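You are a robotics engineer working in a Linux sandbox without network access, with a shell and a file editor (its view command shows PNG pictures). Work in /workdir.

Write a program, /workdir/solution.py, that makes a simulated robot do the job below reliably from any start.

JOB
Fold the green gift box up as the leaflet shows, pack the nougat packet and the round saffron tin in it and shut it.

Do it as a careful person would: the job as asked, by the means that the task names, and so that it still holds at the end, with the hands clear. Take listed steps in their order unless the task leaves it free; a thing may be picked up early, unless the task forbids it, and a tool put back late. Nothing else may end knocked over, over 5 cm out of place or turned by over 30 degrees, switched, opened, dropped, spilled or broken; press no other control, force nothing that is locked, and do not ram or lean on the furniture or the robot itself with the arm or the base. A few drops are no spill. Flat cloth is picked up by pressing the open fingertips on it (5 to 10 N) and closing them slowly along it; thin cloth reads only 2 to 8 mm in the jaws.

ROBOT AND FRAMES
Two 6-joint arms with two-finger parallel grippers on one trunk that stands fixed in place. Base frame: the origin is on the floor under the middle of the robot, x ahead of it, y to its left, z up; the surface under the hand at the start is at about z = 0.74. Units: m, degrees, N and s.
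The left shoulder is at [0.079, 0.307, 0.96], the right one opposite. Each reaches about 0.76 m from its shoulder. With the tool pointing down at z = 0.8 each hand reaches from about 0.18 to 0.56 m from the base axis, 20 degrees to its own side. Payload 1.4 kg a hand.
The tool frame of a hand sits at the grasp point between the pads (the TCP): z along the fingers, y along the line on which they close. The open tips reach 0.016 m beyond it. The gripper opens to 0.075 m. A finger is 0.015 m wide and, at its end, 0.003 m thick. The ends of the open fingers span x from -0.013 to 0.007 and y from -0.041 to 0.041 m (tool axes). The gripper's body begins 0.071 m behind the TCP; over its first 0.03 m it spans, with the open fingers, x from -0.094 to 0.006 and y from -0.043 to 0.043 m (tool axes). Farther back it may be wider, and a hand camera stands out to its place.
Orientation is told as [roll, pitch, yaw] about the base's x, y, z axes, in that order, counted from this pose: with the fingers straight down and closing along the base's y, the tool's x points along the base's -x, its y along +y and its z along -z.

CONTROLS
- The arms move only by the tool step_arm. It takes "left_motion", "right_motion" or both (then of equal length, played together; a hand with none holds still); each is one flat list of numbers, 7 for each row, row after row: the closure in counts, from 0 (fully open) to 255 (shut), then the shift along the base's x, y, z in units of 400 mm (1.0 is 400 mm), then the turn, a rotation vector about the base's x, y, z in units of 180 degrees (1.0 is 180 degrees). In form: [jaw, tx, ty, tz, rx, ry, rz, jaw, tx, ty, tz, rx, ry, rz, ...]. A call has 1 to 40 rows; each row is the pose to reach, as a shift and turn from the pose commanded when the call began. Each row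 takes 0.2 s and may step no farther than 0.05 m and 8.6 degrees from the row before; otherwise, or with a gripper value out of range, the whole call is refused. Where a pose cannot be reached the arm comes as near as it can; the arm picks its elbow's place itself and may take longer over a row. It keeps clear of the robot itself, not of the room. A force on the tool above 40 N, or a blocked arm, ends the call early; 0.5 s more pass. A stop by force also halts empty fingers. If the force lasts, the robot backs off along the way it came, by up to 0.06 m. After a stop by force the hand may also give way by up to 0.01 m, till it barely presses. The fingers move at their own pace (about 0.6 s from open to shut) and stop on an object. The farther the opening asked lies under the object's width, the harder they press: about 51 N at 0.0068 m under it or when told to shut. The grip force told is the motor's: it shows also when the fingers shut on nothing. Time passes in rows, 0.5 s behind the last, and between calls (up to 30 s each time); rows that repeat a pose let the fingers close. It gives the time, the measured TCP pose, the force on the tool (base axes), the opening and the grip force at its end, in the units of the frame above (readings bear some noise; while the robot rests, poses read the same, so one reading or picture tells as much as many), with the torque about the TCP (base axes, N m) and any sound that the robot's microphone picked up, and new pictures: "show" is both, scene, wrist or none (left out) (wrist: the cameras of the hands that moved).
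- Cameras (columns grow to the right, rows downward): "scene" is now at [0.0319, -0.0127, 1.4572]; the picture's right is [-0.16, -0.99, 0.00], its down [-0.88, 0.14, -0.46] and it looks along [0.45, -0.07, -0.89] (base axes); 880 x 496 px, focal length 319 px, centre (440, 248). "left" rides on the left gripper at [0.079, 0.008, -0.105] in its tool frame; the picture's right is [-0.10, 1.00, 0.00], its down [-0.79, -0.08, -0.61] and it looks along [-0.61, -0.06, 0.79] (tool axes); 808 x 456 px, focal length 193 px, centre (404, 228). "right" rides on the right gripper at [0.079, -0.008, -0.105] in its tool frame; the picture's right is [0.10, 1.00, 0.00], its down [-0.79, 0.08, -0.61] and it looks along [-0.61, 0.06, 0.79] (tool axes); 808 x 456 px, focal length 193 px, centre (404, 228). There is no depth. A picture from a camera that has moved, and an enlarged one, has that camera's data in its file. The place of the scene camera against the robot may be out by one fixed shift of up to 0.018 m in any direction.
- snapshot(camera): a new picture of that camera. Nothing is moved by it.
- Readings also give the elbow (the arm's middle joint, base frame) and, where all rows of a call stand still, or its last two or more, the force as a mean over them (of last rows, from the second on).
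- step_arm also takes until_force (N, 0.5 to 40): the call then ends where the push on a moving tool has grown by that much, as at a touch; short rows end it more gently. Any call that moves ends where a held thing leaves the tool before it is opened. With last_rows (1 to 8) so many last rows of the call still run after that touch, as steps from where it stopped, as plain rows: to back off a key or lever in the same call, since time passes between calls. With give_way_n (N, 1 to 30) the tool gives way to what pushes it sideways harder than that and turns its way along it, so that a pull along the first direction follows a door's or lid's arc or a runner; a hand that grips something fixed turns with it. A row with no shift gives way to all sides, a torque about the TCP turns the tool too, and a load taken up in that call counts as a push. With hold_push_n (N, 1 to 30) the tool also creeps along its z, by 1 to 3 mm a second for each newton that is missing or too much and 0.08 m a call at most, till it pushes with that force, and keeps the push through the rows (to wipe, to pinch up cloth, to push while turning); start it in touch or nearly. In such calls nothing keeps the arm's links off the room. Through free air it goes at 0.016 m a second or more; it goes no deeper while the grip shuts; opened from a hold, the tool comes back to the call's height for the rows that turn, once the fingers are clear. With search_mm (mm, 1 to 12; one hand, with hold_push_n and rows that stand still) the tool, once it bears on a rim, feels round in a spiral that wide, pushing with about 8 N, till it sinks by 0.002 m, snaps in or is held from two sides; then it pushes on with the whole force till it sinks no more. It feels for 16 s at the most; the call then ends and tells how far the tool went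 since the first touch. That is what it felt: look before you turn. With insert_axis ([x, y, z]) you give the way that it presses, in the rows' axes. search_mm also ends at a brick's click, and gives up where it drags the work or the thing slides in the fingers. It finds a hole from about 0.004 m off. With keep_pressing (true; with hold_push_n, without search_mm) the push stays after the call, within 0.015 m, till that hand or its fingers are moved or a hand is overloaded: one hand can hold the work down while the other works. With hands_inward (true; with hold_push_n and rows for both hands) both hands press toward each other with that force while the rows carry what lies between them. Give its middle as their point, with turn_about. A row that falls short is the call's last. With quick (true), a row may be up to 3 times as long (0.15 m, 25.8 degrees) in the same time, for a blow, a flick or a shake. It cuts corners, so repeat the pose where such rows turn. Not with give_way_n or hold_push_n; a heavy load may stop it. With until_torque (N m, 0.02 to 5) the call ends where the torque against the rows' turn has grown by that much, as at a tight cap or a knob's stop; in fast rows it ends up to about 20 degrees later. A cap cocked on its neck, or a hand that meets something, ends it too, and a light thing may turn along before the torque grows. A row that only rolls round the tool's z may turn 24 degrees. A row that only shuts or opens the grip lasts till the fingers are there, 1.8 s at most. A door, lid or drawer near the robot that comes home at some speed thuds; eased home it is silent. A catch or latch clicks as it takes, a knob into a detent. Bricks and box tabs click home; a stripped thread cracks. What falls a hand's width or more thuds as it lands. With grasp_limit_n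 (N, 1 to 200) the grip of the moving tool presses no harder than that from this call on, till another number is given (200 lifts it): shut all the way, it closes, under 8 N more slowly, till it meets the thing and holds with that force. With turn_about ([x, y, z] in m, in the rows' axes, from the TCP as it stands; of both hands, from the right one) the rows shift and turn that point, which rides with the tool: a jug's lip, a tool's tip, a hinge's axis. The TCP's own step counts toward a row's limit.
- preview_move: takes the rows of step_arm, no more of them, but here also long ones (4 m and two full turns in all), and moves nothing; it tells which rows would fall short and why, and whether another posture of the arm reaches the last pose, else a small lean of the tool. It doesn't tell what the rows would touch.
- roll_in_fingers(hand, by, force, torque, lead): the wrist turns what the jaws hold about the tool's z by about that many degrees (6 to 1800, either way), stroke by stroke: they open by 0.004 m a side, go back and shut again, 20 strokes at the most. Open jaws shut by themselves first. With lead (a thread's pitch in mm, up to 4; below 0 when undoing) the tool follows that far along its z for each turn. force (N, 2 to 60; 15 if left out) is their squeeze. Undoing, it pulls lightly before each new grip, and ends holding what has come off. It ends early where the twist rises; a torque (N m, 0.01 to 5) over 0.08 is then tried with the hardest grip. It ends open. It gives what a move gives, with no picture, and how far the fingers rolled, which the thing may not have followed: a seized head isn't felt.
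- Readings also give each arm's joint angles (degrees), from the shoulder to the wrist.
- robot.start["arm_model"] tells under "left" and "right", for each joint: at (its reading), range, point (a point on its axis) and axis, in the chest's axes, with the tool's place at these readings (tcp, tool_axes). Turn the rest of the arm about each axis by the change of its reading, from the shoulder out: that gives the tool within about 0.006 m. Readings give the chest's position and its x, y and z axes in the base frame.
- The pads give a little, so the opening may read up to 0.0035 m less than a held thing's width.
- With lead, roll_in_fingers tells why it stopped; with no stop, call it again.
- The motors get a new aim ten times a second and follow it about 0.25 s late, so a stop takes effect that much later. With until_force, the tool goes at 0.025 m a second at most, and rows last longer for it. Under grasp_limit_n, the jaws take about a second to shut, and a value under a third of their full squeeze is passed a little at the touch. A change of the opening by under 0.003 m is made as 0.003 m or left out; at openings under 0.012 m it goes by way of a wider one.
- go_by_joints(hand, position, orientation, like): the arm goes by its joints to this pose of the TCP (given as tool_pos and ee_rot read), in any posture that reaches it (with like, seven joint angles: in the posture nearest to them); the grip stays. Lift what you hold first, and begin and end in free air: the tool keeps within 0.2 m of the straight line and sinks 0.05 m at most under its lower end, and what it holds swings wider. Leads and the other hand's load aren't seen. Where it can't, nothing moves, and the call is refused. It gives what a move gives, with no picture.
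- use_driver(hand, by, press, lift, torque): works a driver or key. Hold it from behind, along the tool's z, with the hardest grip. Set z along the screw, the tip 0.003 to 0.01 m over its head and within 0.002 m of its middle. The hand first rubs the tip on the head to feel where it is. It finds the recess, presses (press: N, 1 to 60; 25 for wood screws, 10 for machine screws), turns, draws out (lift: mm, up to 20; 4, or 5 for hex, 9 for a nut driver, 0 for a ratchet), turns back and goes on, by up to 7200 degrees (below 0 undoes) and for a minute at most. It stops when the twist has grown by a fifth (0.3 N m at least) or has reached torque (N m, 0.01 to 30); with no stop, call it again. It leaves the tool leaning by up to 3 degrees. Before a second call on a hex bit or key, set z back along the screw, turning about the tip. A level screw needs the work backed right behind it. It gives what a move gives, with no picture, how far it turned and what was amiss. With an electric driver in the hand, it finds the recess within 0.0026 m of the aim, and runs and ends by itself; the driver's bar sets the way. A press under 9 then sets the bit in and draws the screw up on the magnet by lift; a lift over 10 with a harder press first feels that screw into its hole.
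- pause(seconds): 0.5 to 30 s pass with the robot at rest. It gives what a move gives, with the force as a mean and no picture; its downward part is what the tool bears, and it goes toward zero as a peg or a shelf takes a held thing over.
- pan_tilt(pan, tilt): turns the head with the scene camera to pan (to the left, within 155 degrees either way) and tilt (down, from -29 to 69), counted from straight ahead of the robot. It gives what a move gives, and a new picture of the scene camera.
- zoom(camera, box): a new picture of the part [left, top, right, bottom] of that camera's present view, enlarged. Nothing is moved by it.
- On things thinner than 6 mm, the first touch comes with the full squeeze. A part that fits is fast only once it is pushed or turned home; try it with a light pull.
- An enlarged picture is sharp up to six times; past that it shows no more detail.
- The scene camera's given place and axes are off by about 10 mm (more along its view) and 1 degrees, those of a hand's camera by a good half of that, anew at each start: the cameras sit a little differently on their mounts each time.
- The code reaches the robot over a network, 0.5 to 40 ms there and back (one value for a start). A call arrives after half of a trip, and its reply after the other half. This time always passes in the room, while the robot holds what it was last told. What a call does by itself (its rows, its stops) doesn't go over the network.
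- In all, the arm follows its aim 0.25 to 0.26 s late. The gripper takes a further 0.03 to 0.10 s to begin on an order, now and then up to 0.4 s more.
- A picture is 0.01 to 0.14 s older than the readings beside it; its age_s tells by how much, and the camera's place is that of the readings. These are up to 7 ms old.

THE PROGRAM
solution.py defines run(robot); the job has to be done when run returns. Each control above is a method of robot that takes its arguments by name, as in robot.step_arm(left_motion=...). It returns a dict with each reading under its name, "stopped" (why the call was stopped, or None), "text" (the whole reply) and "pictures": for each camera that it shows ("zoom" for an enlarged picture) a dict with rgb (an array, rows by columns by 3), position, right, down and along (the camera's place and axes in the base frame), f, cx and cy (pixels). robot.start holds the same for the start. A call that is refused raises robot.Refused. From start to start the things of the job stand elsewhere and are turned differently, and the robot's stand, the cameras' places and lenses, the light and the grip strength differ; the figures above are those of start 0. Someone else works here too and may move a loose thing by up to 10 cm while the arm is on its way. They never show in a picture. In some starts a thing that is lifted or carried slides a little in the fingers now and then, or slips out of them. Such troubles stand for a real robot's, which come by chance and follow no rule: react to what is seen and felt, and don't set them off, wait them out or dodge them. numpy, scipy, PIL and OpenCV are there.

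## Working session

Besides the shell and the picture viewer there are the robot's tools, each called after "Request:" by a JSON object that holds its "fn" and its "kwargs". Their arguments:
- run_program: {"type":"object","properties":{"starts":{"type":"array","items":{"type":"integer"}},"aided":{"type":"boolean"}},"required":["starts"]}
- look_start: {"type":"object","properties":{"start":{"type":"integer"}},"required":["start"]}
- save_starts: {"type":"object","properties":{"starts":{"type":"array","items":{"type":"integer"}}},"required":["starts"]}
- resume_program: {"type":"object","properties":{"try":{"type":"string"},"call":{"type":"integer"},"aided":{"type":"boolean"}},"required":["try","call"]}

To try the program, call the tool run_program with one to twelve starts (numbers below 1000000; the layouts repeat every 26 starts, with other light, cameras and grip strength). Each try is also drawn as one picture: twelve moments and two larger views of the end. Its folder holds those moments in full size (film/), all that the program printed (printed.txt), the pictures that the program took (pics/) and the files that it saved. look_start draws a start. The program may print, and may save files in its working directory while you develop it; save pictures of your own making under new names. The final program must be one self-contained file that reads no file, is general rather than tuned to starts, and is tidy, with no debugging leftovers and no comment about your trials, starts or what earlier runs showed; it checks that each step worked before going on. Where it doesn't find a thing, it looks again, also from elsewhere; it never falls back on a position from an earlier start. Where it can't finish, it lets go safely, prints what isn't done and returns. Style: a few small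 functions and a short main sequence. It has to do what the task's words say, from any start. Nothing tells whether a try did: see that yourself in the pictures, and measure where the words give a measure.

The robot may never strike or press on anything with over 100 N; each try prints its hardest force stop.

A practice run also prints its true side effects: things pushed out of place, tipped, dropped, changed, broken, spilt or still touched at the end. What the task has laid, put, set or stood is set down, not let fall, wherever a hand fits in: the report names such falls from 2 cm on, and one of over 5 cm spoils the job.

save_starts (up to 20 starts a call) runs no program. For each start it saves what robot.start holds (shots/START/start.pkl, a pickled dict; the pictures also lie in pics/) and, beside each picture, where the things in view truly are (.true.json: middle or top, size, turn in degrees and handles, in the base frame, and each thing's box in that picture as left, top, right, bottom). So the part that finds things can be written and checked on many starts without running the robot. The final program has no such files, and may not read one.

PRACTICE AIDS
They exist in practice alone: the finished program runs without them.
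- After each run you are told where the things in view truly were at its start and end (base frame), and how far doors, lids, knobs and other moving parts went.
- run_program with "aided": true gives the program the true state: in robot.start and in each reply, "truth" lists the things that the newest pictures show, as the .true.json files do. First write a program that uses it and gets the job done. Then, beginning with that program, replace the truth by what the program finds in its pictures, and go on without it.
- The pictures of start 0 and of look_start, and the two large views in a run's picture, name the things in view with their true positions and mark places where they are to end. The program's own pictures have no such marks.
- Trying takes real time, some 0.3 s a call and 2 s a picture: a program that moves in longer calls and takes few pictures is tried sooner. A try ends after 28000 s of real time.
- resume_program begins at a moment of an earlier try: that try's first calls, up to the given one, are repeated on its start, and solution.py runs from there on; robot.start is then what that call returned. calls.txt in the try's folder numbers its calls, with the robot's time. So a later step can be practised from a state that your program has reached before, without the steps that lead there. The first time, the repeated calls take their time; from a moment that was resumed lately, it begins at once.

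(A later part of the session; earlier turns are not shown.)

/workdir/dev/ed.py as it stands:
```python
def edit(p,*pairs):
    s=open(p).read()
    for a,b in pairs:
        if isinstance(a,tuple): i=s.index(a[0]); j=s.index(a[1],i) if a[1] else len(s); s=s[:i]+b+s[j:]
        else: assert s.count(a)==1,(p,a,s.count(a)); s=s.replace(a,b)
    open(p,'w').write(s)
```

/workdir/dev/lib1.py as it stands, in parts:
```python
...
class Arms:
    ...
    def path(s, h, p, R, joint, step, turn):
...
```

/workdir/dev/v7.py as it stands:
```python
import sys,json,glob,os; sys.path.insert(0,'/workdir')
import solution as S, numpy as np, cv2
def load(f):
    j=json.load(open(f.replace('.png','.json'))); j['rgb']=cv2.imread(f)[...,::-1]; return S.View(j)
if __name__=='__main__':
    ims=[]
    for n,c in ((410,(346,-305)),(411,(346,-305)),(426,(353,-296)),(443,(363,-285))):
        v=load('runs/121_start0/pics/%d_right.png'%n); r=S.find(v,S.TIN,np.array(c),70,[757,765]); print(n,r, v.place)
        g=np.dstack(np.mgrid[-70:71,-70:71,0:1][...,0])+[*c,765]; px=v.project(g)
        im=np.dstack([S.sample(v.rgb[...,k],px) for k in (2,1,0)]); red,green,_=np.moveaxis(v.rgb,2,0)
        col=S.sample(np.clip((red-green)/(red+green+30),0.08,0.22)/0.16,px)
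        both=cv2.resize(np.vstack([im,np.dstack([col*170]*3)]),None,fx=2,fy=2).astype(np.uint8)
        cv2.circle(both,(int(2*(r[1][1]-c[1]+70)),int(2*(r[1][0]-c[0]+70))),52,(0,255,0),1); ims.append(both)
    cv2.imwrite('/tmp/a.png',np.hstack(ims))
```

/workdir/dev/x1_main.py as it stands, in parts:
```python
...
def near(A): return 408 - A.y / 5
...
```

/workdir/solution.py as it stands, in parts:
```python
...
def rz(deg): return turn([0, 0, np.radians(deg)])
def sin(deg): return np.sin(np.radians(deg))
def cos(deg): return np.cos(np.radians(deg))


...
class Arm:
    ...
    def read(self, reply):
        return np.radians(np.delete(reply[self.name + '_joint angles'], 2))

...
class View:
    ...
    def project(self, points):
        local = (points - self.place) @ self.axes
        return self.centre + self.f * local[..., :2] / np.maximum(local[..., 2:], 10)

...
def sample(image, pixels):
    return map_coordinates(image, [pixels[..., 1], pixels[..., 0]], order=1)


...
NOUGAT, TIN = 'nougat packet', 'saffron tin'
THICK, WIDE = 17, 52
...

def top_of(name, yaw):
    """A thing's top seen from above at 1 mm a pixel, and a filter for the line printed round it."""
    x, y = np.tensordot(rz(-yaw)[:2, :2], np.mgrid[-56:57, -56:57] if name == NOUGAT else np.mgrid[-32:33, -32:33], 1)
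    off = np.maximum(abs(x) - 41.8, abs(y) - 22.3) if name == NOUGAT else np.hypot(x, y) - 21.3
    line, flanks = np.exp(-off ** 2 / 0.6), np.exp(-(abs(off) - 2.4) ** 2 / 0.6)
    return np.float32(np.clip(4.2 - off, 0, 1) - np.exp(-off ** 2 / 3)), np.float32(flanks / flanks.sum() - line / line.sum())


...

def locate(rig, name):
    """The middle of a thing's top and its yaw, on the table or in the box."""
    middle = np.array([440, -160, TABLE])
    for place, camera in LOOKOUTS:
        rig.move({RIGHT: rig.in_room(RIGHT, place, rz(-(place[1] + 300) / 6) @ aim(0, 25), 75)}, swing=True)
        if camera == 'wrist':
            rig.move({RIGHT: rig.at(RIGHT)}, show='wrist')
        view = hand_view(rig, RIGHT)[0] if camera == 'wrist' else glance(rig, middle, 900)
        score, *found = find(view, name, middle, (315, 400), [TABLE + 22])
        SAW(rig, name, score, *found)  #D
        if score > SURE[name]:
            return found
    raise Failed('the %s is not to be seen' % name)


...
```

```bash
cd /workdir; cat src/g_lid.py src/h_main.py dev/h.py dev/x1.py; cat b.sh dev/r.sh
```

```text
UPRIGHT = 2
# The lean and yaw of each hand at the side of the upright lid.
AT_LID = {LEFT: (60, -90), RIGHT: (80, 90)}


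def lid_grip(lid):
    return Pose(on('lid', {'back': 90, 'lid': lid}, 180, 64), ry(-max(lid, -6)) @ aim(58, 0, -90), 3, grip=True)


def wing_push(side, fold, lid=UPRIGHT, force=0):
    """The front finger on the wing's outer face, the other behind the lid."""
    (lean, yaw), angles = AT_LID[side], {'back': 90, 'lid': lid, 'wing': fold}
    spot, (rot, shift) = on('wing', angles, 168, 111, -2.5), placed('lid', angles)
    gap = max(0, (spot - shift) @ rot[:, 2] + np.interp(fold, [20, 70, 105, 140], [1, 18, 18, 1]))
    return Pose(spot, ry(-lid) @ aim(lean, 0, yaw), gap, -np.sign(yaw), placed('wing', angles)[0] @ [0, 0, force])


def braced(rig, side, path, down):
    """The path of one hand, while the other stays put and takes up its sideways force and the twist from it."""
    holder = rig.at(-side)
    loads = [(pose.force * [-1, 1, 0], (pose.p * [1, -1, 1] - holder.p) * [1, 1, 0]) for pose in path]
    return {side: path, -side: [holder.but(force=force - [0, 0, down], torque=np.cross(lever, force)) for force, lever in loads]}


def flatten_wing(rig, side):
    """Fold a wing flat against the lid and pinch both."""
    start = wing_push(side, -20)
    rig.move({side: [start.back(60), start, wing_push(side, 0)]}, swing=True)
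    for folds, force in (((0, 15, 30), 5), ((45, 60), 4.5), ((75, 90), 4.5), ((105, 120, 135), 4.5)):
        rig.move(braced(rig, side, [wing_push(side, fold, force=force) for fold in folds], 3), step=6)
        T(rig, side)  #D
    rig.move(braced(rig, side, [wing_push(side, 150).but(grip=True)], 3), hold=0, grasp_limit_n=200)
    rig.move({side: wing_push(side, 172).but(grip=True)}, hold=8)
    T(rig, side)  #D
    check_grip(rig, side, 3)
    rig.expect(side, wing=170)


def free_wing(rig, side, lid):
    rig.move({side: [wing_push(side, fold, lid) for fold in range(160, 80, -15)]}, step=6)
    rig.move({side: rig.at(side).back(70)}, hold=0)
    rig.expect(side, wing=97)


def fold_wings(rig):
    """Fold both wings; the right hand keeps its wing and tips the lid forward."""
    stands = measure(rig, 0, lid=range(-30, 41, 2))
    take = lid_grip(stands).but(grip=False, gap=50)
    rig.move({LEFT: [take.back(78).but(by=[-6, 0, 0]), take]}, swing=True)
    pinch(rig, LEFT, 5)
    T(rig, LEFT)  #D
    rig.move({LEFT: [lid_grip(a) for a in np.linspace(stands, UPRIGHT, 4)]}, step=6, grasp_limit_n=12)
    rig.move({LEFT: rig.at(LEFT).but(force=[0, 0, -3])}, hold=3, grasp_limit_n=200)
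    rig.expect(back=90, lid=UPRIGHT)
    look(rig)
    flatten_wing(rig, RIGHT)
    rig.move({RIGHT: rig.at(RIGHT).but(force=[0, 0, -3])})
    let_go(rig, LEFT, 40, 85)
    look(rig)
    flatten_wing(rig, LEFT)
    free_wing(rig, LEFT, UPRIGHT)
    park(rig, LEFT)
    rig.move({RIGHT: [wing_push(RIGHT, 172, a).but(grip=True, force=ry(-a) @ [0, 0, -3]) for a in (12, 20, 28, 35)]}, step=6)
    rig.expect(lid=35)
    look(rig)


def astride(lid, fold, slack=0, push=0, down=0):
    """Jaws astride the lid's front edge, the front tip on the tuck flap and the rear one on the lid."""
    angles = {'back': 90, 'lid': lid, 'tuck': fold}
    pitch = max(0, lid + fold / 2 - 90)
    front, rear = on('tuck', angles, 260, 0, -1), on('lid', angles, 200, 0, -1)
    gap = max(10, (rear - front) @ ry(-lid)[:, 0] / cos(lid - pitch) - 2 + slack)
    return Pose(front, aim(22, pitch, 90), gap, -1, placed('tuck', angles)[0] @ [0, 0, push] - [0, 0, down])


def fold_tuck(rig):
    start = astride(35, -15)
    rig.move({LEFT: [start.but(by=[0, 0, 55]), start, astride(35, 0)]}, swing=True)
    for folds in ((0, 15, 30), (45, 60), (75, 90), (100, 108)):
        rig.move(braced(rig, LEFT, [astride(35, fold, 6, 8 - fold / 220) for fold in folds], 1), step=6)
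        T(rig, LEFT)  #D
    rig.move(braced(rig, LEFT, [astride(35, 116, 0, 7), astride(35, 116, 0, 0, 2)], 1), step=6, hold=3)
    rig.expect(tuck=116)
    T(rig, LEFT)  #D


def on_lid(lid, gap, pitch, down):
    return Pose(on('lid', {'back': 90, 'lid': lid}, 194, 4, -1), aim(22, pitch, 90), gap, 1, [0, 0, -down])


def retake_tuck(rig, lid):
    start = astride(lid, 50, 15)
    rig.move({LEFT: [start.but(by=[0, 0, 55]), start]}, swing=True)
    rig.move({LEFT: [astride(lid, 75, 6), astride(lid, 100, 3), astride(lid, 116, down=2)]}, step=6, hold=3)


def shut_lid(rig):
    """Lower the lid with the tuck flap held in till it is behind the front wall, then press the lid home."""
    if (0, 'tuck') not in rig.folds:
        shift(rig, *MIDDLE, 12)
        fold_wings(rig)
        fold_tuck(rig)
        free_wing(rig, RIGHT, 35)
    elif rig.folds[0, 'lid'] < 76:
        retake_tuck(rig, rig.folds[0, 'lid'])
    else:
        rig.move({LEFT: on_lid(76, 70, 15, 0).but(by=[0, 0, 20])}, swing=True)
    if rig.folds[0, 'lid'] < 76:
        rig.move({LEFT: [astride(lid, 116, down=lid / 19) for lid in (42, 50, 57, 64, 70) if lid > rig.folds[0, 'lid'] - 7]}, step=6)
        T(rig, LEFT)  #D
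        rig.move({LEFT: [on_lid(72, 48, 32, 5), on_lid(76, 66, 20, 6)]}, step=6)
        T(rig, LEFT)  #D
    rig.move({LEFT: [on_lid(lid, 70, 15, force) for lid, force in ((83, 7), (90, 9), (90, 16))]}, step=6, hold=4)
    T(rig, LEFT)  #D
    rig.move({LEFT: [rig.at(LEFT).slack(), rig.at(LEFT).slack().but(by=[0, 0, 50])]}, step=5)
    rig.expect(lid=91, tuck=89)
    for side in NAME:
        rig.expect(side, wing=98)


def is_shut(rig):
    return measure(rig, 0, lid=range(-30, 97)) >= 88


def prepare(rig):
    """Find the blank, draw it where both hands reach it and its flaps lie clear, and calibrate the arms on it."""
    find_blank(rig)
    calibrate(rig, 3)
    rig.berth = min(410, rig.origin[0] + 108), max(130, clear_of_board(rig))
    LOG('berth', I(rig.berth))  #D
    park(rig, RIGHT)
    slide(rig, *rig.berth, 1.5, 8)
    calibrate(rig, 13)
    look(rig)


def until(rig, done, step, *args):
    """Repeat a step till, with the hands withdrawn, its check passes."""
    for _ in range(TRIES):
        try:
            step(rig, *args)
        except Failed as trouble:
            print(trouble)
            LOG('TROUBLE', str(trouble)[:110], ['%s:%d' % (f.name, f.lineno) for f in traceback.extract_tb(trouble.__traceback__)][1:-1])  #D
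        withdraw(rig)
        if done(rig, *args):
            return
        LOG('RETRY', step.__name__, *args)  #D
    raise Failed('it failed %d times' % TRIES)


# ---- development harness
import pickle, os, sys, traceback, time
np.set_printoptions(precision=1, suppress=True, linewidth=220)
OUT = []; TRUE = {}; LAST = {}; DRY = False
def LOG(*a):
    if not DRY: open('log.txt', 'a').write(' '.join(map(str, a)) + '\n')
class Count:
    def __init__(s, r): s.r = r; s.n = 0; s.start = r.start; s.Refused = getattr(r, 'Refused', KeyError); s.last = None
    def __getattr__(s, k):
        def f(**a):
            s.n += 1; s.last = r = getattr(s.r, k)(**a)
            ex = [l for l in r['text'].split('\n') if not l.startswith(('clock', 'left_', 'right_', 'chest', 'head', 'left joints', 'right joints', 'stops so far'))]
            for n in ('left', 'right'):
                if k == 'step_arm' and np.linalg.norm(r[n + '_ft_force']) > 33: LOG('  force', s.n, n, I(r[n + '_ft_force']))
            if ex and k in ('step_arm', 'pause'): LOG('  !%d' % s.n, str(ex)[:160])
            return r
        return f
def I(v): return '(' + ','.join('%d' % round(x) for x in v) + ')'
def key(name):
    w = name.split()[3:]; s = {'left': 1, 'right': -1}.get(w[0], 0); w = ' '.join(w[1:] if s else w)
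    return s, {'front wall': 'front', 'back wall': 'back', 'tuck flap': 'tuck', 'outer wall': 'outer', 'wall top': 'top', 'inner wall': 'inner', 'lid wing': 'wing'}.get(w, w)
def short(k): return {1: 'L', -1: 'R', 0: ''}[k[0]] + {'front': 'FW', 'back': 'BW', 'lid': 'LID', 'tuck': 'TK', 'front ear': 'fe', 'back ear': 'be', 'outer': 'ow', 'top': 'tp', 'inner': 'iw', 'wing': 'wg'}[k[1]]
def news(A, origin, yaw, folds={}):
    o = []; r = A.robot.last
    for t in r.get('truth') or []:
        TRUE[t['name']] = t
        if t['name'] == 'green gift box':
            d = np.array(t['centre']) * 1000 - origin - [0, 0, 1]; dy = t['yaw'] + 90 - yaw
            if np.abs(d).max() > 1.6 or abs(dy) > 1 or t['tilt']: o.append('box%s%.0f' % (I(d), dy) + (' tilt %s' % t['tilt'] if t['tilt'] else ''))
        elif 'now' in t and t['name'].startswith('green'):
            k = key(t['name']); bad = k in folds and abs(folds[k] - t['now']) > 6
            if abs(t['now'] - LAST.get(k, 0)) > (0.7 if k[1] == 'lid' and t['now'] > 75 else 2.5) or bad: LAST[k] = t['now']; o.append(short(k) + '=%.0f' % t['now'] + ('[%.0f]' % folds[k] if bad else ''))
    return ' '.join(sorted(o))
def tips(A): return ' '.join('%s%s w%.0f F%.0f' % (NAME[s][0], I(A.tip(s) - A.at(s).p), A.width(s), np.linalg.norm(A.reply[NAME[s] + '_ft_force'])) for s in NAME if A.at(s) and abs(A.at(s).p[1]) < 245)
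def T(A, cam=None, tag=''):
    if DRY: return
    o = ''
    if PEEK and 'truth' in A.robot.start: A.robot.snapshot(camera=NAME.get(cam, 'scene')); o = news(A, A.origin, A.yaw)
    f = sys._getframe(1); LOG('T%d' % A.robot.n, f.f_code.co_name, tag, o, '|', tips(A))
PEEK = True
def LOOKED(A, view, count, origin, yaw, folds):
    f = sys._getframe(2)
    LOG('L%d' % A.robot.n, f.f_code.co_name, 'n%d' % count, 'moved%s%.0f' % (I((origin - A.origin)[:2]), yaw - A.yaw), news(A, origin, yaw, folds), '|', tips(A))
    p = next(iter(A.robot.last['pictures'].values()))
    pickle.dump(dict(pic={**p, 'rgb': cv2.imencode('.png', p['rgb'])[1]}, cam=(view.place, view.axes), before=(A.origin, A.yaw, dict(A.folds)), after=(origin, yaw, folds), truth=A.robot.last.get('truth'), where=f.f_code.co_name), open('look%03d.pkl' % A.robot.n, 'wb'))
def SAW(A, name, score, top, yaw):
    r = A.robot.last; t = [t for t in r.get('truth') or [] if name in t['name']]; b = TRUE.get('green gift box'); news(A, A.origin, A.yaw)
    LOG('S%d' % A.robot.n, name[:3], '%.2f' % score, I(top), yaw, *(['true-seen', I(np.array([*t[0]['centre'][:2], t[0]['foot_top_z'][1]]) * 1000 - top), t[0]['yaw'], t[0]['tilt']] if t else []))
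    p = next(iter(r['pictures'].values()))
def pack(o):
    if type(o).__name__ in ('Arm', 'Pose', 'View'): return ('@', type(o).__name__, pack({k: v for k, v in vars(o).items() if k not in ('rgb', 'green', 'bare', 'pale')}))
    if isinstance(o, dict): return {k: pack(v) for k, v in o.items()}
    return o
def unpack(o):
    if isinstance(o, tuple) and len(o) == 3 and isinstance(o[0], str) and o[0] == '@':
        x = object.__new__(globals()[o[1]]); vars(x).update(unpack(o[2])); return x
    if isinstance(o, dict): return {k: unpack(v) for k, v in o.items()}
    return o
def stages(robot, todo, resume=None):
    if resume:
        d = unpack(pickle.load(open('/workdir/runs/%s/%s.pkl' % resume, 'rb')))
        A = object.__new__(Rig); A.robot = Count(robot); A.reply = robot.start; A.robot.n = d.pop('n'); vars(A).update(d); look(A)
    else: A = Rig(Count(robot))
    if DRY: A.origin = np.array(robot.BOX)
    t0 = time.time()
    for f in todo:
        try: f(A)
        except Failed as e:
            m = 'FAILED %s: %s %s' % (f.__name__, str(e)[:110], ['%s:%d' % (f.name, f.lineno) for f in traceback.extract_tb(e.__traceback__)][1:-1])
            if DRY: print(m, file=sys.stderr); park(A, LEFT, RIGHT); continue
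            print(m); LOG(m); return
        if not DRY: pickle.dump(pack({**{k: v for k, v in vars(A).items() if k not in ('robot', 'reply', 'view')}, 'n': A.robot.n}), open(f.__name__ + '.pkl', 'wb'))
        LOG('==', f.__name__, A.robot.n, '%.0fs' % (time.time() - t0))
    print('done')
def st(name, *a):
    def f(A): until(A, *a)
    f.__name__ = name; return f
ALL = [prepare, st('bendf', is_bent, bend_wall, 'front'), st('front', is_upright, crease_wall, 'front'), st('bendb', is_bent, bend_wall, 'back'),
       st('back', is_upright, crease_wall, 'back'), st('earsl', ears_are_in, fold_ears, LEFT), st('earsr', ears_are_in, fold_ears, RIGHT),
       st('right', has_clicked, make_side, RIGHT), st('left', has_clicked, make_side, LEFT), st('nougat', is_packed, pack_in, NOUGAT),
       st('tin', is_packed, pack_in, TIN), st('shut', is_shut, shut_lid)]
def run(robot):
    if DRY: return stages(robot, ALL)
    stages(robot, ALL[0:99])
#!/bin/bash
cd /workdir; cat src/a_arm.py src/b_card.py src/c_see.py src/d_find.py dev/h.py src/e_fold.py src/f_goods.py src/g_lid.py src/h_main.py dev/x1.py > solution.py; python3 -m py_compile solution.py
#!/bin/bash
# r.sh FIRST LAST [run stage]: choose the stages that solution.py runs
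cd /workdir
if [ -z "$3" ]; then R="stages(robot, ALL[$1:$2])"; else R="stages(robot, ALL[$1:$2], ('$3', '$4'))"; grep "^== $4 " runs/$3/log.txt; fi
sed -i "\$s/.*/    $R/" dev/x1.py && ./b.sh
```

```bash
cd /workdir; grep -h "^S[0-9]* saf" runs/12[0-3]_start*/log.txt runs/11[0-9]_start*/log.txt | awk '{print}' | sort -k3 -n | head -40; for r in 123_start0 123_start15 123_start23 123_start21; do echo == $r; sed -n '/== left/,/== tin/p' runs/$r/log.txt | grep -v "^T" ; done; grep -H "RETRY\|TROUBLE\|force" runs/123_*/log.txt | grep -v start9
```

```text
S12 saf 0.67 (295,-349,762) 0 true-seen (1,11,3) -75.0 0
S14 saf 0.68 (295,-349,762) 0 true-seen (1,11,3) -75.0 0
S402 saf 0.70 (251,-322,765) 0 true-seen (19,27,0) -37.0 0
S392 saf 0.71 (250,-321,765) 0 true-seen (20,26,0) -37.0 0
S372 saf 0.72 (251,-322,765) 0 true-seen (19,27,0) -37.0 0
S382 saf 0.74 (250,-321,765) 0 true-seen (20,26,0) -37.0 0
S369 saf 0.78 (308,-157,765) 0 true-seen (0,18,0) -84.0 0
S403 saf 0.78 (337,-307,765) 0 true-seen (26,22,0) -82.0 0
S352 saf 0.79 (327,-252,757) 0 true-seen (-2,-10,8) -135.0 0
S371 saf 0.79 (253,-319,765) 0 true-seen (17,24,0) -37.0 0
S391 saf 0.79 (252,-319,765) 0 true-seen (18,24,0) -37.0 0
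S357 saf 0.80 (323,-255,765) 0 true-seen (2,-7,0) -135.0 0
S362 saf 0.80 (320,-328,765) 0 true-seen (26,23,0) -75.0 0
S370 saf 0.80 (307,-161,765) 0 true-seen (1,22,0) -84.0 0
S377 saf 0.80 (328,-319,765) 0 true-seen (25,23,0) -75.0 0
S381 saf 0.80 (252,-319,765) 0 true-seen (18,24,0) -37.0 0
S401 saf 0.80 (252,-319,765) 0 true-seen (18,24,0) -37.0 0
S385 saf 0.81 (310,-131,765) 0 true-seen (-2,-2,0) -86.0 0
S392 saf 0.81 (356,-293,757) 0 true-seen (7,8,8) -82.0 0
S358 saf 0.82 (323,-255,765) 0 true-seen (2,-7,0) -135.0 0
S394 saf 0.82 (356,-292,757) 0 true-seen (7,7,8) -82.0 0
S16 saf 0.83 (292,-351,762) 0 true-seen (4,13,3) -75.0 0
S371 saf 0.84 (290,-353,762) 0 true-seen (5,15,3) -75.0 0
S351 saf 0.85 (323,-255,765) 0 true-seen (2,-7,0) -135.0 0
S391 saf 0.86 (336,-296,765) 0 true-seen (27,11,0) -82.0 0
S393 saf 0.86 (335,-296,765) 0 true-seen (28,11,0) -82.0 0
S16 saf 0.87 (292,-351,762) 0 true-seen (4,13,3) -75.0 0
S299 saf 0.87 (307,-136,765) 0 true-seen (-3,-4,0) -84.0 0
S402 saf 0.87 (336,-297,765) 0 true-seen (27,12,0) -82.0 0
S16 saf 0.88 (640,-286,762) 0 true-seen (-13,9,3) 72.0 0
S361 saf 0.89 (326,-335,765) 0 true-seen (20,30,0) -75.0 0
S376 saf 0.89 (326,-308,765) 0 true-seen (27,12,0) -75.0 0
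S396 saf 0.91 (645,-282,762) 0 true-seen (-18,5,3) 72.0 0
S397 saf 0.93 (638,-282,765) 0 true-seen (-11,5,0) 72.0 0
S16 saf 0.94 (640,-288,762) 0 true-seen (-13,11,3) 72.0 0
S16 saf 0.95 (641,-286,762) 0 true-seen (-14,9,3) 72.0 0
S16 saf 0.99 (641,-285,762) 0 true-seen (-14,8,3) 72.0 0
S16 saf 0.99 (641,-286,762) 0 true-seen (-14,9,3) 72.0 0
S375 saf 1.08 (388,55,762) 0 true-seen (2,-8,-2) -176.0 0
S369 saf 1.14 (261,-300,762) 0 true-seen (9,5,3) -37.0 0
== 123_start0
== left 338 1218s
S340 nou 1.33 (382,-330,762) -76 true-seen (3,15,3) -75.0 0
S342 nou 1.06 (375,-325,765) -76 true-seen (10,10,0) -75.0 0
L367 withdraw n252 moved(5,3)0 box(-1,9,0)0 | 
S369 nou 1.40 (391,128,762) 4 true-seen (-1,8,-2) 4.0 0
== nougat 369 1292s
S371 saf 0.84 (290,-353,762) 0 true-seen (5,15,3) -75.0 0
S373 saf 1.19 (283,-349,765) 0 true-seen (12,11,0) -75.0 0
L398 withdraw n255 moved(0,3)-0 box(-1,8,0)1 | 
S400 saf 1.78 (398,70,762) 0 true-seen (0,9,-2) -150.0 0
== tin 400 1358s
== 123_start15
== left 323 1183s
S325 nou 1.28 (555,-253,762) 72 true-seen (-16,5,3) 72.0 0
S327 nou 0.90 (548,-254,765) 72 true-seen (-9,6,0) 72.0 0
L352 withdraw n278 moved(10,3)-0 box(-10,2,0)0 | 
S354 nou 1.46 (405,130,762) 2 true-seen (-9,1,-2) 1.0 0
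== nougat 354 1259s
S356 saf 1.29 (644,-282,762) 0 true-seen (-17,5,3) 72.0 0
S358 saf 1.29 (637,-282,765) 0 true-seen (-10,5,0) 72.0 0
L383 withdraw n272 moved(0,1)-0 box(-10,1,0)0 | 
S385 saf 1.77 (408,70,762) 0 true-seen (-10,2,-2) 75.0 0
== tin 385 1325s
== 123_start23
== left 334 1291s
S336 nou 1.27 (428,-114,762) -72 true-seen (-9,-5,3) -73.0 0
S338 nou 0.98 (420,-112,765) -70 true-seen (-1,-7,0) -73.0 0
L363 withdraw n259 moved(6,3)0 box(-2,-8,0)-2 | 
S365 nou 1.21 (406,127,762) 0 true-seen (0,-8,-2) -1.0 0
== nougat 365 1371s
S367 saf 1.54 (316,-137,762) 0 true-seen (-8,-2,3) -84.0 0
S369 saf 0.78 (308,-157,765) 0 true-seen (0,18,0) -84.0 0
S370 saf 0.80 (307,-161,765) 0 true-seen (1,22,0) -84.0 0
L381 withdraw n270 moved(0,0)-0 box(-2,-8,0)-2 | 
RETRY pack_in saffron tin
S383 saf 1.50 (316,-131,762) 0 true-seen (-8,-2,3) -86.0 0
S385 saf 0.81 (310,-131,765) 0 true-seen (-2,-2,0) -86.0 0
L410 withdraw n247 moved(0,2)-0 box(-2,-8,0)-1 | 
S412 saf 1.67 (413,70,762) 0 true-seen (-2,-8,-2) -162.0 0
== tin 412 1473s
== 123_start21
== left 334 1275s
S336 nou 1.19 (482,-136,762) 54 true-seen (4,5,3) 55.0 0
S338 nou 0.86 (475,-134,765) 56 true-seen (11,3,0) 55.0 0
L363 withdraw n259 moved(8,1)-0 box(7,2,0)-0 | 
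S365 nou 1.36 (407,125,762) 2 true-seen (7,2,-2) 3.0 0
== nougat 365 1344s
S367 saf 1.30 (559,-191,762) 0 true-seen (3,6,3) 55.0 0
S369 saf 1.31 (552,-192,765) 0 true-seen (10,7,0) 55.0 0
L394 withdraw n282 moved(0,2)-0 box(7,2,0)0 | 
S396 saf 1.69 (412,66,762) 0 true-seen (7,2,-2) 56.0 0
== tin 396 1406s
runs/123_start23/log.txt:TROUBLE the hand does not hold the saffron tin []
runs/123_start23/log.txt:RETRY pack_in saffron tin
```

```bash
cd /workdir; cat > dev/v9.py <<'EOF'
import sys,json,glob,os,re; sys.path.insert(0,'/workdir'); sys.path.insert(0,'/workdir/dev')
import solution as S, numpy as np, cv2
from v7 import load
def cases(name='saf'):
    out=[]
    for lg in sorted(glob.glob('runs/1[12]*_start*/log.txt')):
        d=os.path.dirname(lg)
        S_=[(int(m[1]),float(m[2]),eval(m[3]),eval(m[4])) for m in re.finditer(r'^S(\d+) %s ([\d.]+) (\(.*?\)) -?\d+ true-seen (\(.*?\))'%name,open(lg).read(),re.M)]
        calls=open(d+'/calls.txt').read().split('\n')
        pics=sorted(glob.glob(d+'/pics/*_right.png'))
        for n,sc,p,e in S_:
            if p[2]==762: continue
            out.append((d,n,sc,p,e))
    return out
if __name__=='__main__':
    for c in cases(): print(c)
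    print(open('runs/123_start23/calls.txt').read().split('\n')[367:372]); os.system('ls runs/123_start23/pics | grep right | tail -40 | grep png | tr "\n" " "')
EOF
python3 dev/v9.py; cat runs/123_start9/pics/422_right.json
```

```text
407_right.png 418_right.png 420_right.png 423_right.png 426_right.png 435_right.png 438_right.png 440_right.png 443_right.png 445_right.png 447_right.png 449_right.png 451_right.png 453_right.png 456_right.png 473_right.png 475_right.png 477_right.png 479_right.png 482_right.png ('runs/112_start4', 351, 0.85, (323, -255, 765), (2, -7, 0))
('runs/112_start4', 352, 0.79, (327, -252, 757), (-2, -10, 8))
('runs/112_start4', 357, 0.8, (323, -255, 765), (2, -7, 0))
('runs/112_start4', 358, 0.82, (323, -255, 765), (2, -7, 0))
('runs/117_start23', 299, 0.87, (307, -136, 765), (-3, -4, 0))
('runs/121_start0', 361, 0.89, (326, -335, 765), (20, 30, 0))
('runs/121_start0', 362, 0.8, (320, -328, 765), (26, 23, 0))
('runs/121_start0', 376, 0.89, (326, -308, 765), (27, 12, 0))
('runs/121_start0', 377, 0.8, (328, -319, 765), (25, 23, 0))
('runs/121_start0', 391, 0.86, (336, -296, 765), (27, 11, 0))
('runs/121_start0', 392, 0.81, (356, -293, 757), (7, 8, 8))
('runs/121_start0', 393, 0.86, (335, -296, 765), (28, 11, 0))
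('runs/121_start0', 394, 0.82, (356, -292, 757), (7, 7, 8))
('runs/121_start0', 402, 0.87, (336, -297, 765), (27, 12, 0))
('runs/121_start0', 403, 0.78, (337, -307, 765), (26, 22, 0))
('runs/121_start15', 397, 0.93, (638, -282, 765), (-11, 5, 0))
('runs/122_start10', 372, 1.56, (581, -206, 765), (13, 13, 0))
('runs/122_start23', 446, 1.14, (310, -136, 765), (-3, -2, 0))
('runs/122_start5', 390, 1.33, (488, -103, 765), (4, 4, 0))
('runs/122_start8', 366, 1.22, (395, -242, 765), (11, -1, 0))
('runs/123_start0', 373, 1.19, (283, -349, 765), (12, 11, 0))
('runs/123_start15', 358, 1.29, (637, -282, 765), (-10, 5, 0))
('runs/123_start21', 369, 1.31, (552, -192, 765), (10, 7, 0))
('runs/123_start23', 369, 0.78, (308, -157, 765), (0, 18, 0))
('runs/123_start23', 370, 0.8, (307, -161, 765), (1, 22, 0))
('runs/123_start23', 385, 0.81, (310, -131, 765), (-2, -2, 0))
('runs/123_start9', 371, 0.79, (253, -319, 765), (17, 24, 0))
('runs/123_start9', 372, 0.72, (251, -322, 765), (19, 27, 0))
('runs/123_start9', 381, 0.8, (252, -319, 765), (18, 24, 0))
('runs/123_start9', 382, 0.74, (250, -321, 765), (20, 26, 0))
('runs/123_start9', 391, 0.79, (252, -319, 765), (18, 24, 0))
('runs/123_start9', 392, 0.71, (250, -321, 765), (20, 26, 0))
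('runs/123_start9', 401, 0.8, (252, -319, 765), (18, 24, 0))
('runs/123_start9', 402, 0.7, (251, -322, 765), (19, 27, 0))
['368 867.9 s step_arm', '369 872.0 s step_arm', '370 874.2 s step_arm', '371 876.0 s step_arm', '372 883.3 s step_arm']
{"position": [0.2539, -0.429, 0.8684], "right": [-0.9913, 0.1142, -0.0654], "down": [-0.0074, 0.4483, 0.8939], "along": [0.1313, 0.8866, -0.4435], "f": 193.3, "cx": 404.0, "cy": 228.0, "age_s": 0.026}
```

```bash
cd /workdir; cat > dev/v9.py <<'EOF'
import sys,json,glob,os,re; sys.path.insert(0,'/workdir'); sys.path.insert(0,'/workdir/dev')
import solution as S, numpy as np, cv2
from v7 import load
def cases(name='saf'):
    out=[]
    for lg in sorted(glob.glob('runs/1[1-9]*_start*/log.txt')):
        d=os.path.dirname(lg)
        S_=[(int(m[1]),float(m[2]),eval(m[3]),eval(m[4])) for m in re.finditer(r'^S(\d+) %s ([\d.]+) (\(.*?\)) -?\d+ true-seen (\(.*?\))'%name,open(lg).read(),re.M)]
        S_=[s for s in S_ if s[2][2]!=762]
        if not S_: continue
        true=np.add(S_[0][2],S_[0][3]).astype(float); got=[]
        for f in sorted(glob.glob(d+'/pics/*_right.png')):
            j=json.load(open(f.replace('.png','.json'))); w=true-np.array(j['position'])*1000
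            if 120<np.linalg.norm(w)<215 and 0.93<w@j['along']/np.linalg.norm(w) and j['position'][2]>0.86: got.append(f)
        out+=[(f,true) for f in got[:2]]
    return out
if __name__=='__main__':
    ims=[]
    for f,c in cases(sys.argv[1]):
        v=load(f); p=v.project(c).astype(int); im=cv2.imread(f); im=cv2.copyMakeBorder(im,80,80,80,80,0)[p[1]:p[1]+160,p[0]:p[0]+160]
        im=cv2.resize(im,None,fx=1.6,fy=1.6); cv2.putText(im,f[5:].replace('/pics','')[:-10],(2,12),0,0.42,(0,255,255),1); ims.append(im)
    ims+=[ims[0]*0]*(-len(ims)%6)
    cv2.imwrite('/tmp/a.png',np.vstack([np.hstack(ims[i:i+6]) for i in range(0,len(ims),6)]))
EOF
python3 dev/v9.py saf
```

```text
(no output)
```

View /tmp/a.png

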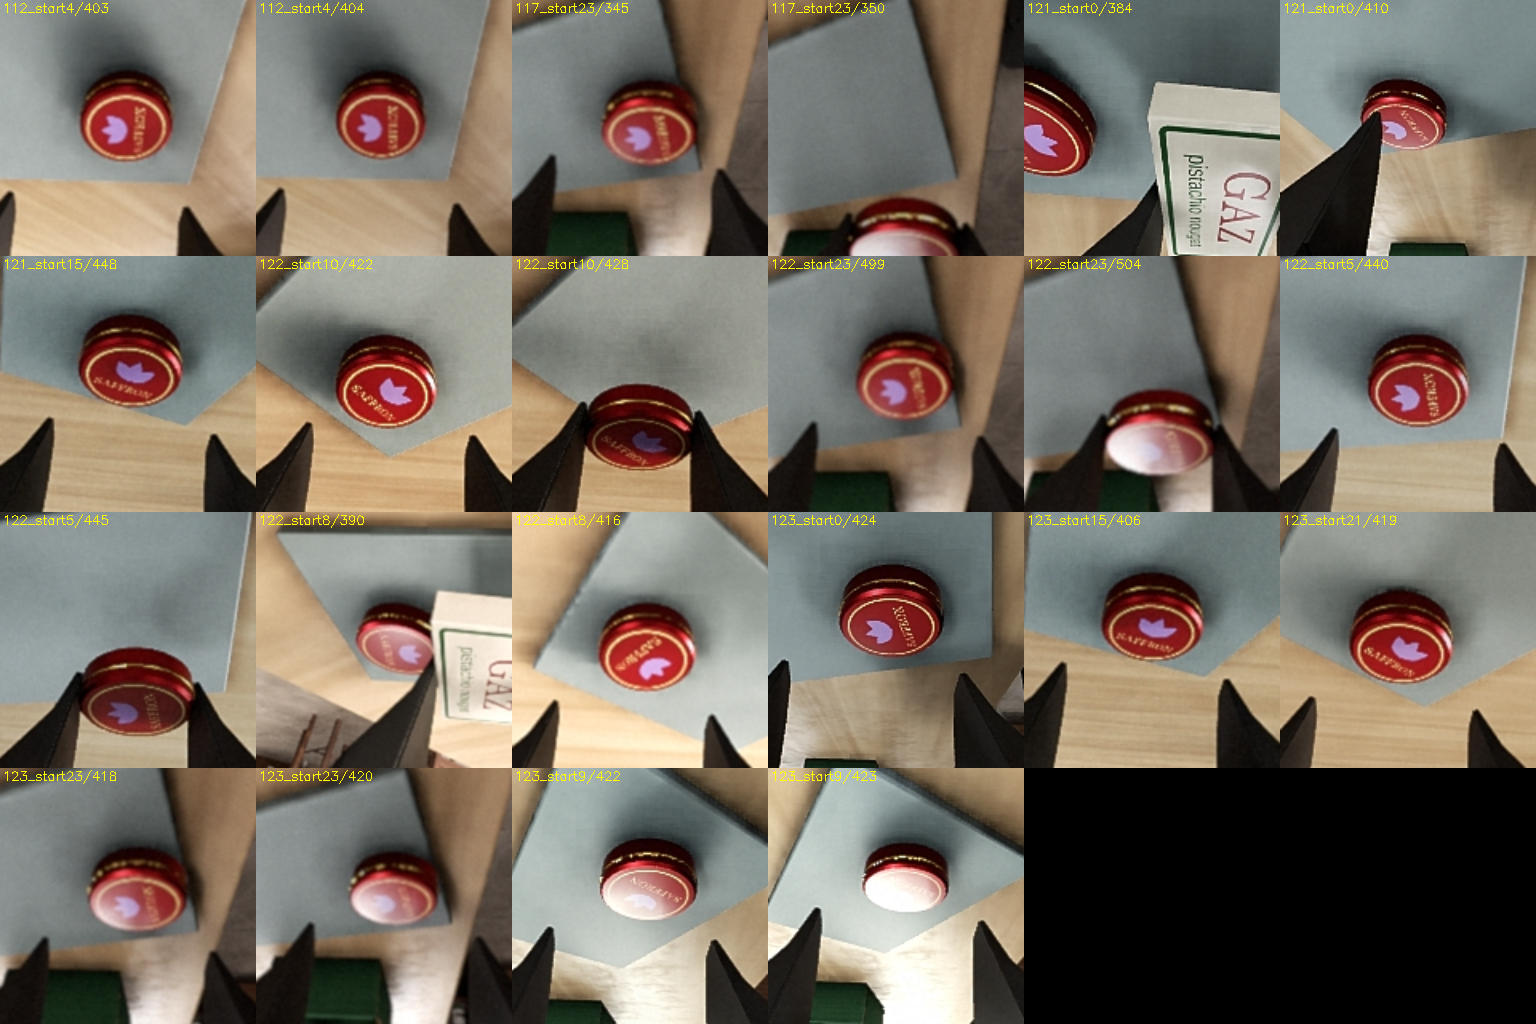

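```bash
cd /workdir; sed -i 's/im=cv2.copyMakeBorder(im,80,80,80,80,0)\[p\[1\]:p\[1\]+160,p\[0\]:p\[0\]+160\]/im=cv2.copyMakeBorder(im,100,100,100,100,0)[p[1]:p[1]+200,p[0]:p[0]+200]/; s/fx=1.6,fy=1.6/fx=1.2,fy=1.2/' dev/v9.py; python3 dev/v9.py nou;  grep -H "^S[0-9]* nou" runs/12[0-3]_start*/log.txt runs/11[0-9]_start*/log.txt | grep -v ",762) " | cut -c6-
```

```text
121_start0/log.txt:S331 nou 1.24 (375,-328,757) -76 true-seen (10,13,8) -75.0 0
121_start15/log.txt:S367 nou 1.08 (548,-248,757) 72 true-seen (-9,0,8) 72.0 0
122_start0/log.txt:S335 nou 1.16 (375,-328,757) -76 true-seen (10,13,8) -75.0 0
122_start0/log.txt:S365 nou 0.50 (489,129,765) 10 true-seen (-208,149,-5) 12.0 0
122_start0/log.txt:S386 nou 0.53 (288,228,765) -78 true-seen (-24,35,-5) 13.0 0
122_start10/log.txt:S334 nou 0.99 (518,-137,765) 42 true-seen (11,11,0) 44.0 0
122_start23/log.txt:S408 nou 0.90 (421,-55,765) -84 true-seen (-3,-6,0) -87.0 0
122_start5/log.txt:S360 nou 1.16 (511,-193,765) 14 true-seen (5,4,0) -166.0 0
122_start8/log.txt:S336 nou 0.90 (410,-180,765) -36 true-seen (10,-1,0) -36.0 0
123_start0/log.txt:S342 nou 1.06 (375,-325,765) -76 true-seen (10,10,0) -75.0 0
123_start15/log.txt:S327 nou 0.90 (548,-254,765) 72 true-seen (-9,6,0) 72.0 0
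123_start21/log.txt:S338 nou 0.86 (475,-134,765) 56 true-seen (11,3,0) 55.0 0
123_start23/log.txt:S338 nou 0.98 (420,-112,765) -70 true-seen (-1,-7,0) -73.0 0
123_start9/log.txt:S339 nou 1.25 (311,-220,765) -36 true-seen (15,-1,0) -37.0 0
123_start9/log.txt:S340 nou 1.17 (311,-221,765) -36 true-seen (15,0,0) -37.0 0
112_start4/log.txt:S330 nou 1.07 (392,-317,765) 46 true-seen (-2,-11,0) -135.0 0
112_start4/log.txt:S331 nou 1.14 (392,-318,765) 46 true-seen (-2,-10,0) -135.0 0
117_start23/log.txt:S279 nou 1.05 (425,-110,765) -74 true-seen (-1,-8,0) -75.0 0
```

View /tmp/a.png

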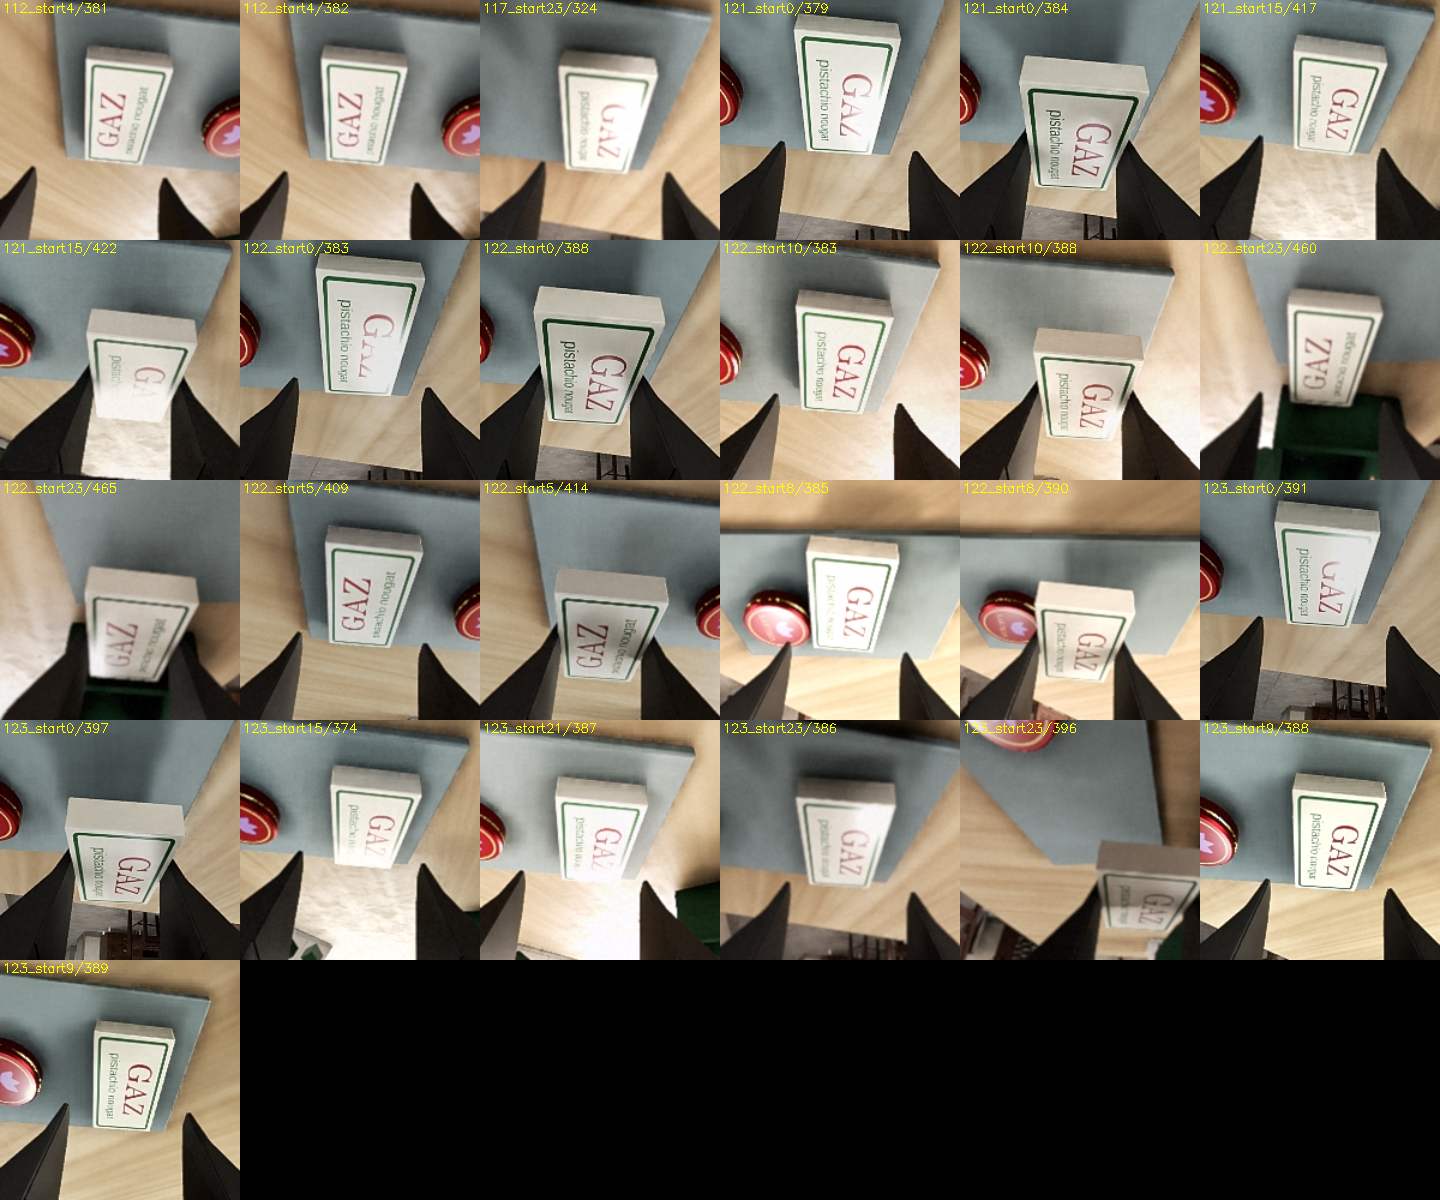

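```bash
cd /workdir; cat > /tmp/e.py <<'EOF'
import sys; sys.path.insert(0,'/workdir/dev')
from ed import edit
edit('src/f_goods.py',
(('def top_of(name, yaw):','def locate(rig, name):'),'''def looks_of(name, yaw, foot):
    """A thing and its near side as they show in the plane of its top, at 1 mm a pixel, and a filter for the line printed on it."""
    half = (54 if name == NOUGAT else 30) + int(np.abs(foot).max())
    grid = np.dstack(np.mgrid[-half:half + 1, -half:half + 1])
    x, y = np.moveaxis([(grid - t * foot) @ rz(yaw)[:2, :2] for t in (0, 0.5, 1)], 3, 0)
    off = np.maximum(abs(x) - 41.8, abs(y) - 22.3) if name == NOUGAT else np.hypot(x, y) - 21.3
    line, flanks, inside = np.exp(-off[0] ** 2 / 0.6), np.exp(-(abs(off[0]) - 2.4) ** 2 / 0.6), np.clip(4.2 - off, 0, 1)
    body = (0.6 * inside.max(0) + 0.4 * inside[0] if name == NOUGAT else inside.max(0) - WT * inside[0]) - WL * np.exp(-off[0] ** 2 / 3)
    return np.float32(body), np.float32(flanks / flanks.sum() - line / line.sum())
WT, WL = 0.3, 0.6

def find(view, name, near, reach, tops):
    """How well the thing is seen within reach of a place, the middle of its top, and its yaw; the first height is the likeliest."""
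    red, green, blue = np.moveaxis(view.rgb, 2, 0)
    shade = np.minimum(red, blue) / 255 if name == NOUGAT else (red - green) / (red + green + 30) * 2
    offsets, tries = np.dstack(np.mgrid[-reach[0]:reach[0] + 1, -reach[1]:reach[1] + 1, 0:1][..., 0]), []
    grain = np.float32(offsets.sum(2) % 2 * 0.06)  # This keeps plain ground from matching.
    for top in tops:
        grid, foot = offsets + [*near[:2], top], (view.place - near)[:2] * THICK / (view.place[2] - top + THICK)
        plan = sample(shade, view.project(grid))
        blob = (plan if name == NOUGAT else np.clip(plan, 0.16, 0.44) * 3) + grain
        for yaw in range(-90, 90, 2) if name == NOUGAT else [0]:
            body, line = looks_of(name, yaw, foot)
            scores = cv2.matchTemplate(blob, body, cv2.TM_CCOEFF_NORMED) + 2 * cv2.matchTemplate(plan, line, cv2.TM_CCORR)
            _, score, _, (column, row) = cv2.minMaxLoc(scores)
            tries.append((score - 0.2 * (top != tops[0]), grid[row + len(body) // 2, column + len(body) // 2], yaw))
    return max(tries, key=lambda found: found[0])


'''))
EOF
cat dev/ed.py; cp src/f_goods.py /tmp/f_goods_old.py; python3 /tmp/e.py; ./b.sh; grep -n "def locate" src/f_goods.py
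cat > dev/v10.py <<'EOF'
import sys,json,glob,os,re; sys.path.insert(0,'/workdir'); sys.path.insert(0,'/workdir/dev')
import solution as S, numpy as np, cv2
from v7 import load
from v9 import cases
name={'saf':S.TIN,'nou':S.NOUGAT}[sys.argv[1]]
if len(sys.argv)>2: S.WT,S.WL=map(float,sys.argv[2:4])
ims=[]
for f,c in cases(sys.argv[1]):
    v=load(f)
    if v.place[2]<865+0 or json.load(open(f.replace('.png','.json')))['position'][2]<0.865: continue
    r=S.find(v,name,c,(170,170),[765,757]); r=S.find(v,name,r[1],(170,170),[765,757])
    a=np.arange(0,360,6); rim=np.c_[26*S.cos(a),26*S.sin(a),0*a] if name==S.TIN else np.array([[45,26,0],[45,-26,0],[-45,-26,0],[-45,26,0]])@S.rz(r[2]).T
    im=cv2.resize(cv2.imread(f),None,fx=2,fy=2)
    for dz in (0,-17): cv2.polylines(im,[np.int32((v.project(r[1]+rim+[0,0,dz])+.5)*2)],True,(0,255,0) if dz==0 else (255,255,0),1)
    pts=r[1]+rim*1.4; cv2.fillPoly(v.rgb,[cv2.convexHull(np.int32(np.vstack([v.project(pts),v.project(pts-[0,0,20])])))],(120,130,130))
    r2=S.find(v,name,c,(170,170),[765,757])
    p=(v.project(r[1])*2).astype(int); im=cv2.copyMakeBorder(im,128,128,128,128,0)[p[1]:p[1]+256,p[0]:p[0]+256].copy()
    cv2.putText(im,f[5:].replace('/pics','')[:-10]+' %.2f/%.2f z%d'%(r[0],r2[0],r[1][2]),(2,12),0,0.42,(0,255,255),1); ims.append(im)
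    print('%.2f/%.2f'%(r[0],r2[0]),end=' ')
ims+=[ims[0]*0]*(-len(ims)%6)
cv2.imwrite('/tmp/a.png',np.vstack([np.hstack(ims[i:i+6]) for i in range(0,len(ims),6)]))
EOF
python3 dev/v10.py saf
```

```text
def edit(p,*pairs):
    s=open(p).read()
    for a,b in pairs:
        if isinstance(a,tuple): i=s.index(a[0]); j=s.index(a[1],i) if a[1] else len(s); s=s[:i]+b+s[j:]
        else: assert s.count(a)==1,(p,a,s.count(a)); s=s.replace(a,b)
    open(p,'w').write(s)
41:def locate(rig, name):
1.44/0.35 1.41/0.35 1.22/0.58 0.52/0.47 1.21/0.22 1.09/0.20 1.59/0.46 0.70/0.53 1.28/0.58 0.70/0.57 1.43/0.53 0.65/0.53 0.80/0.52 1.33/0.45 0.88/0.57 0.90/0.30 0.74/0.37 
```

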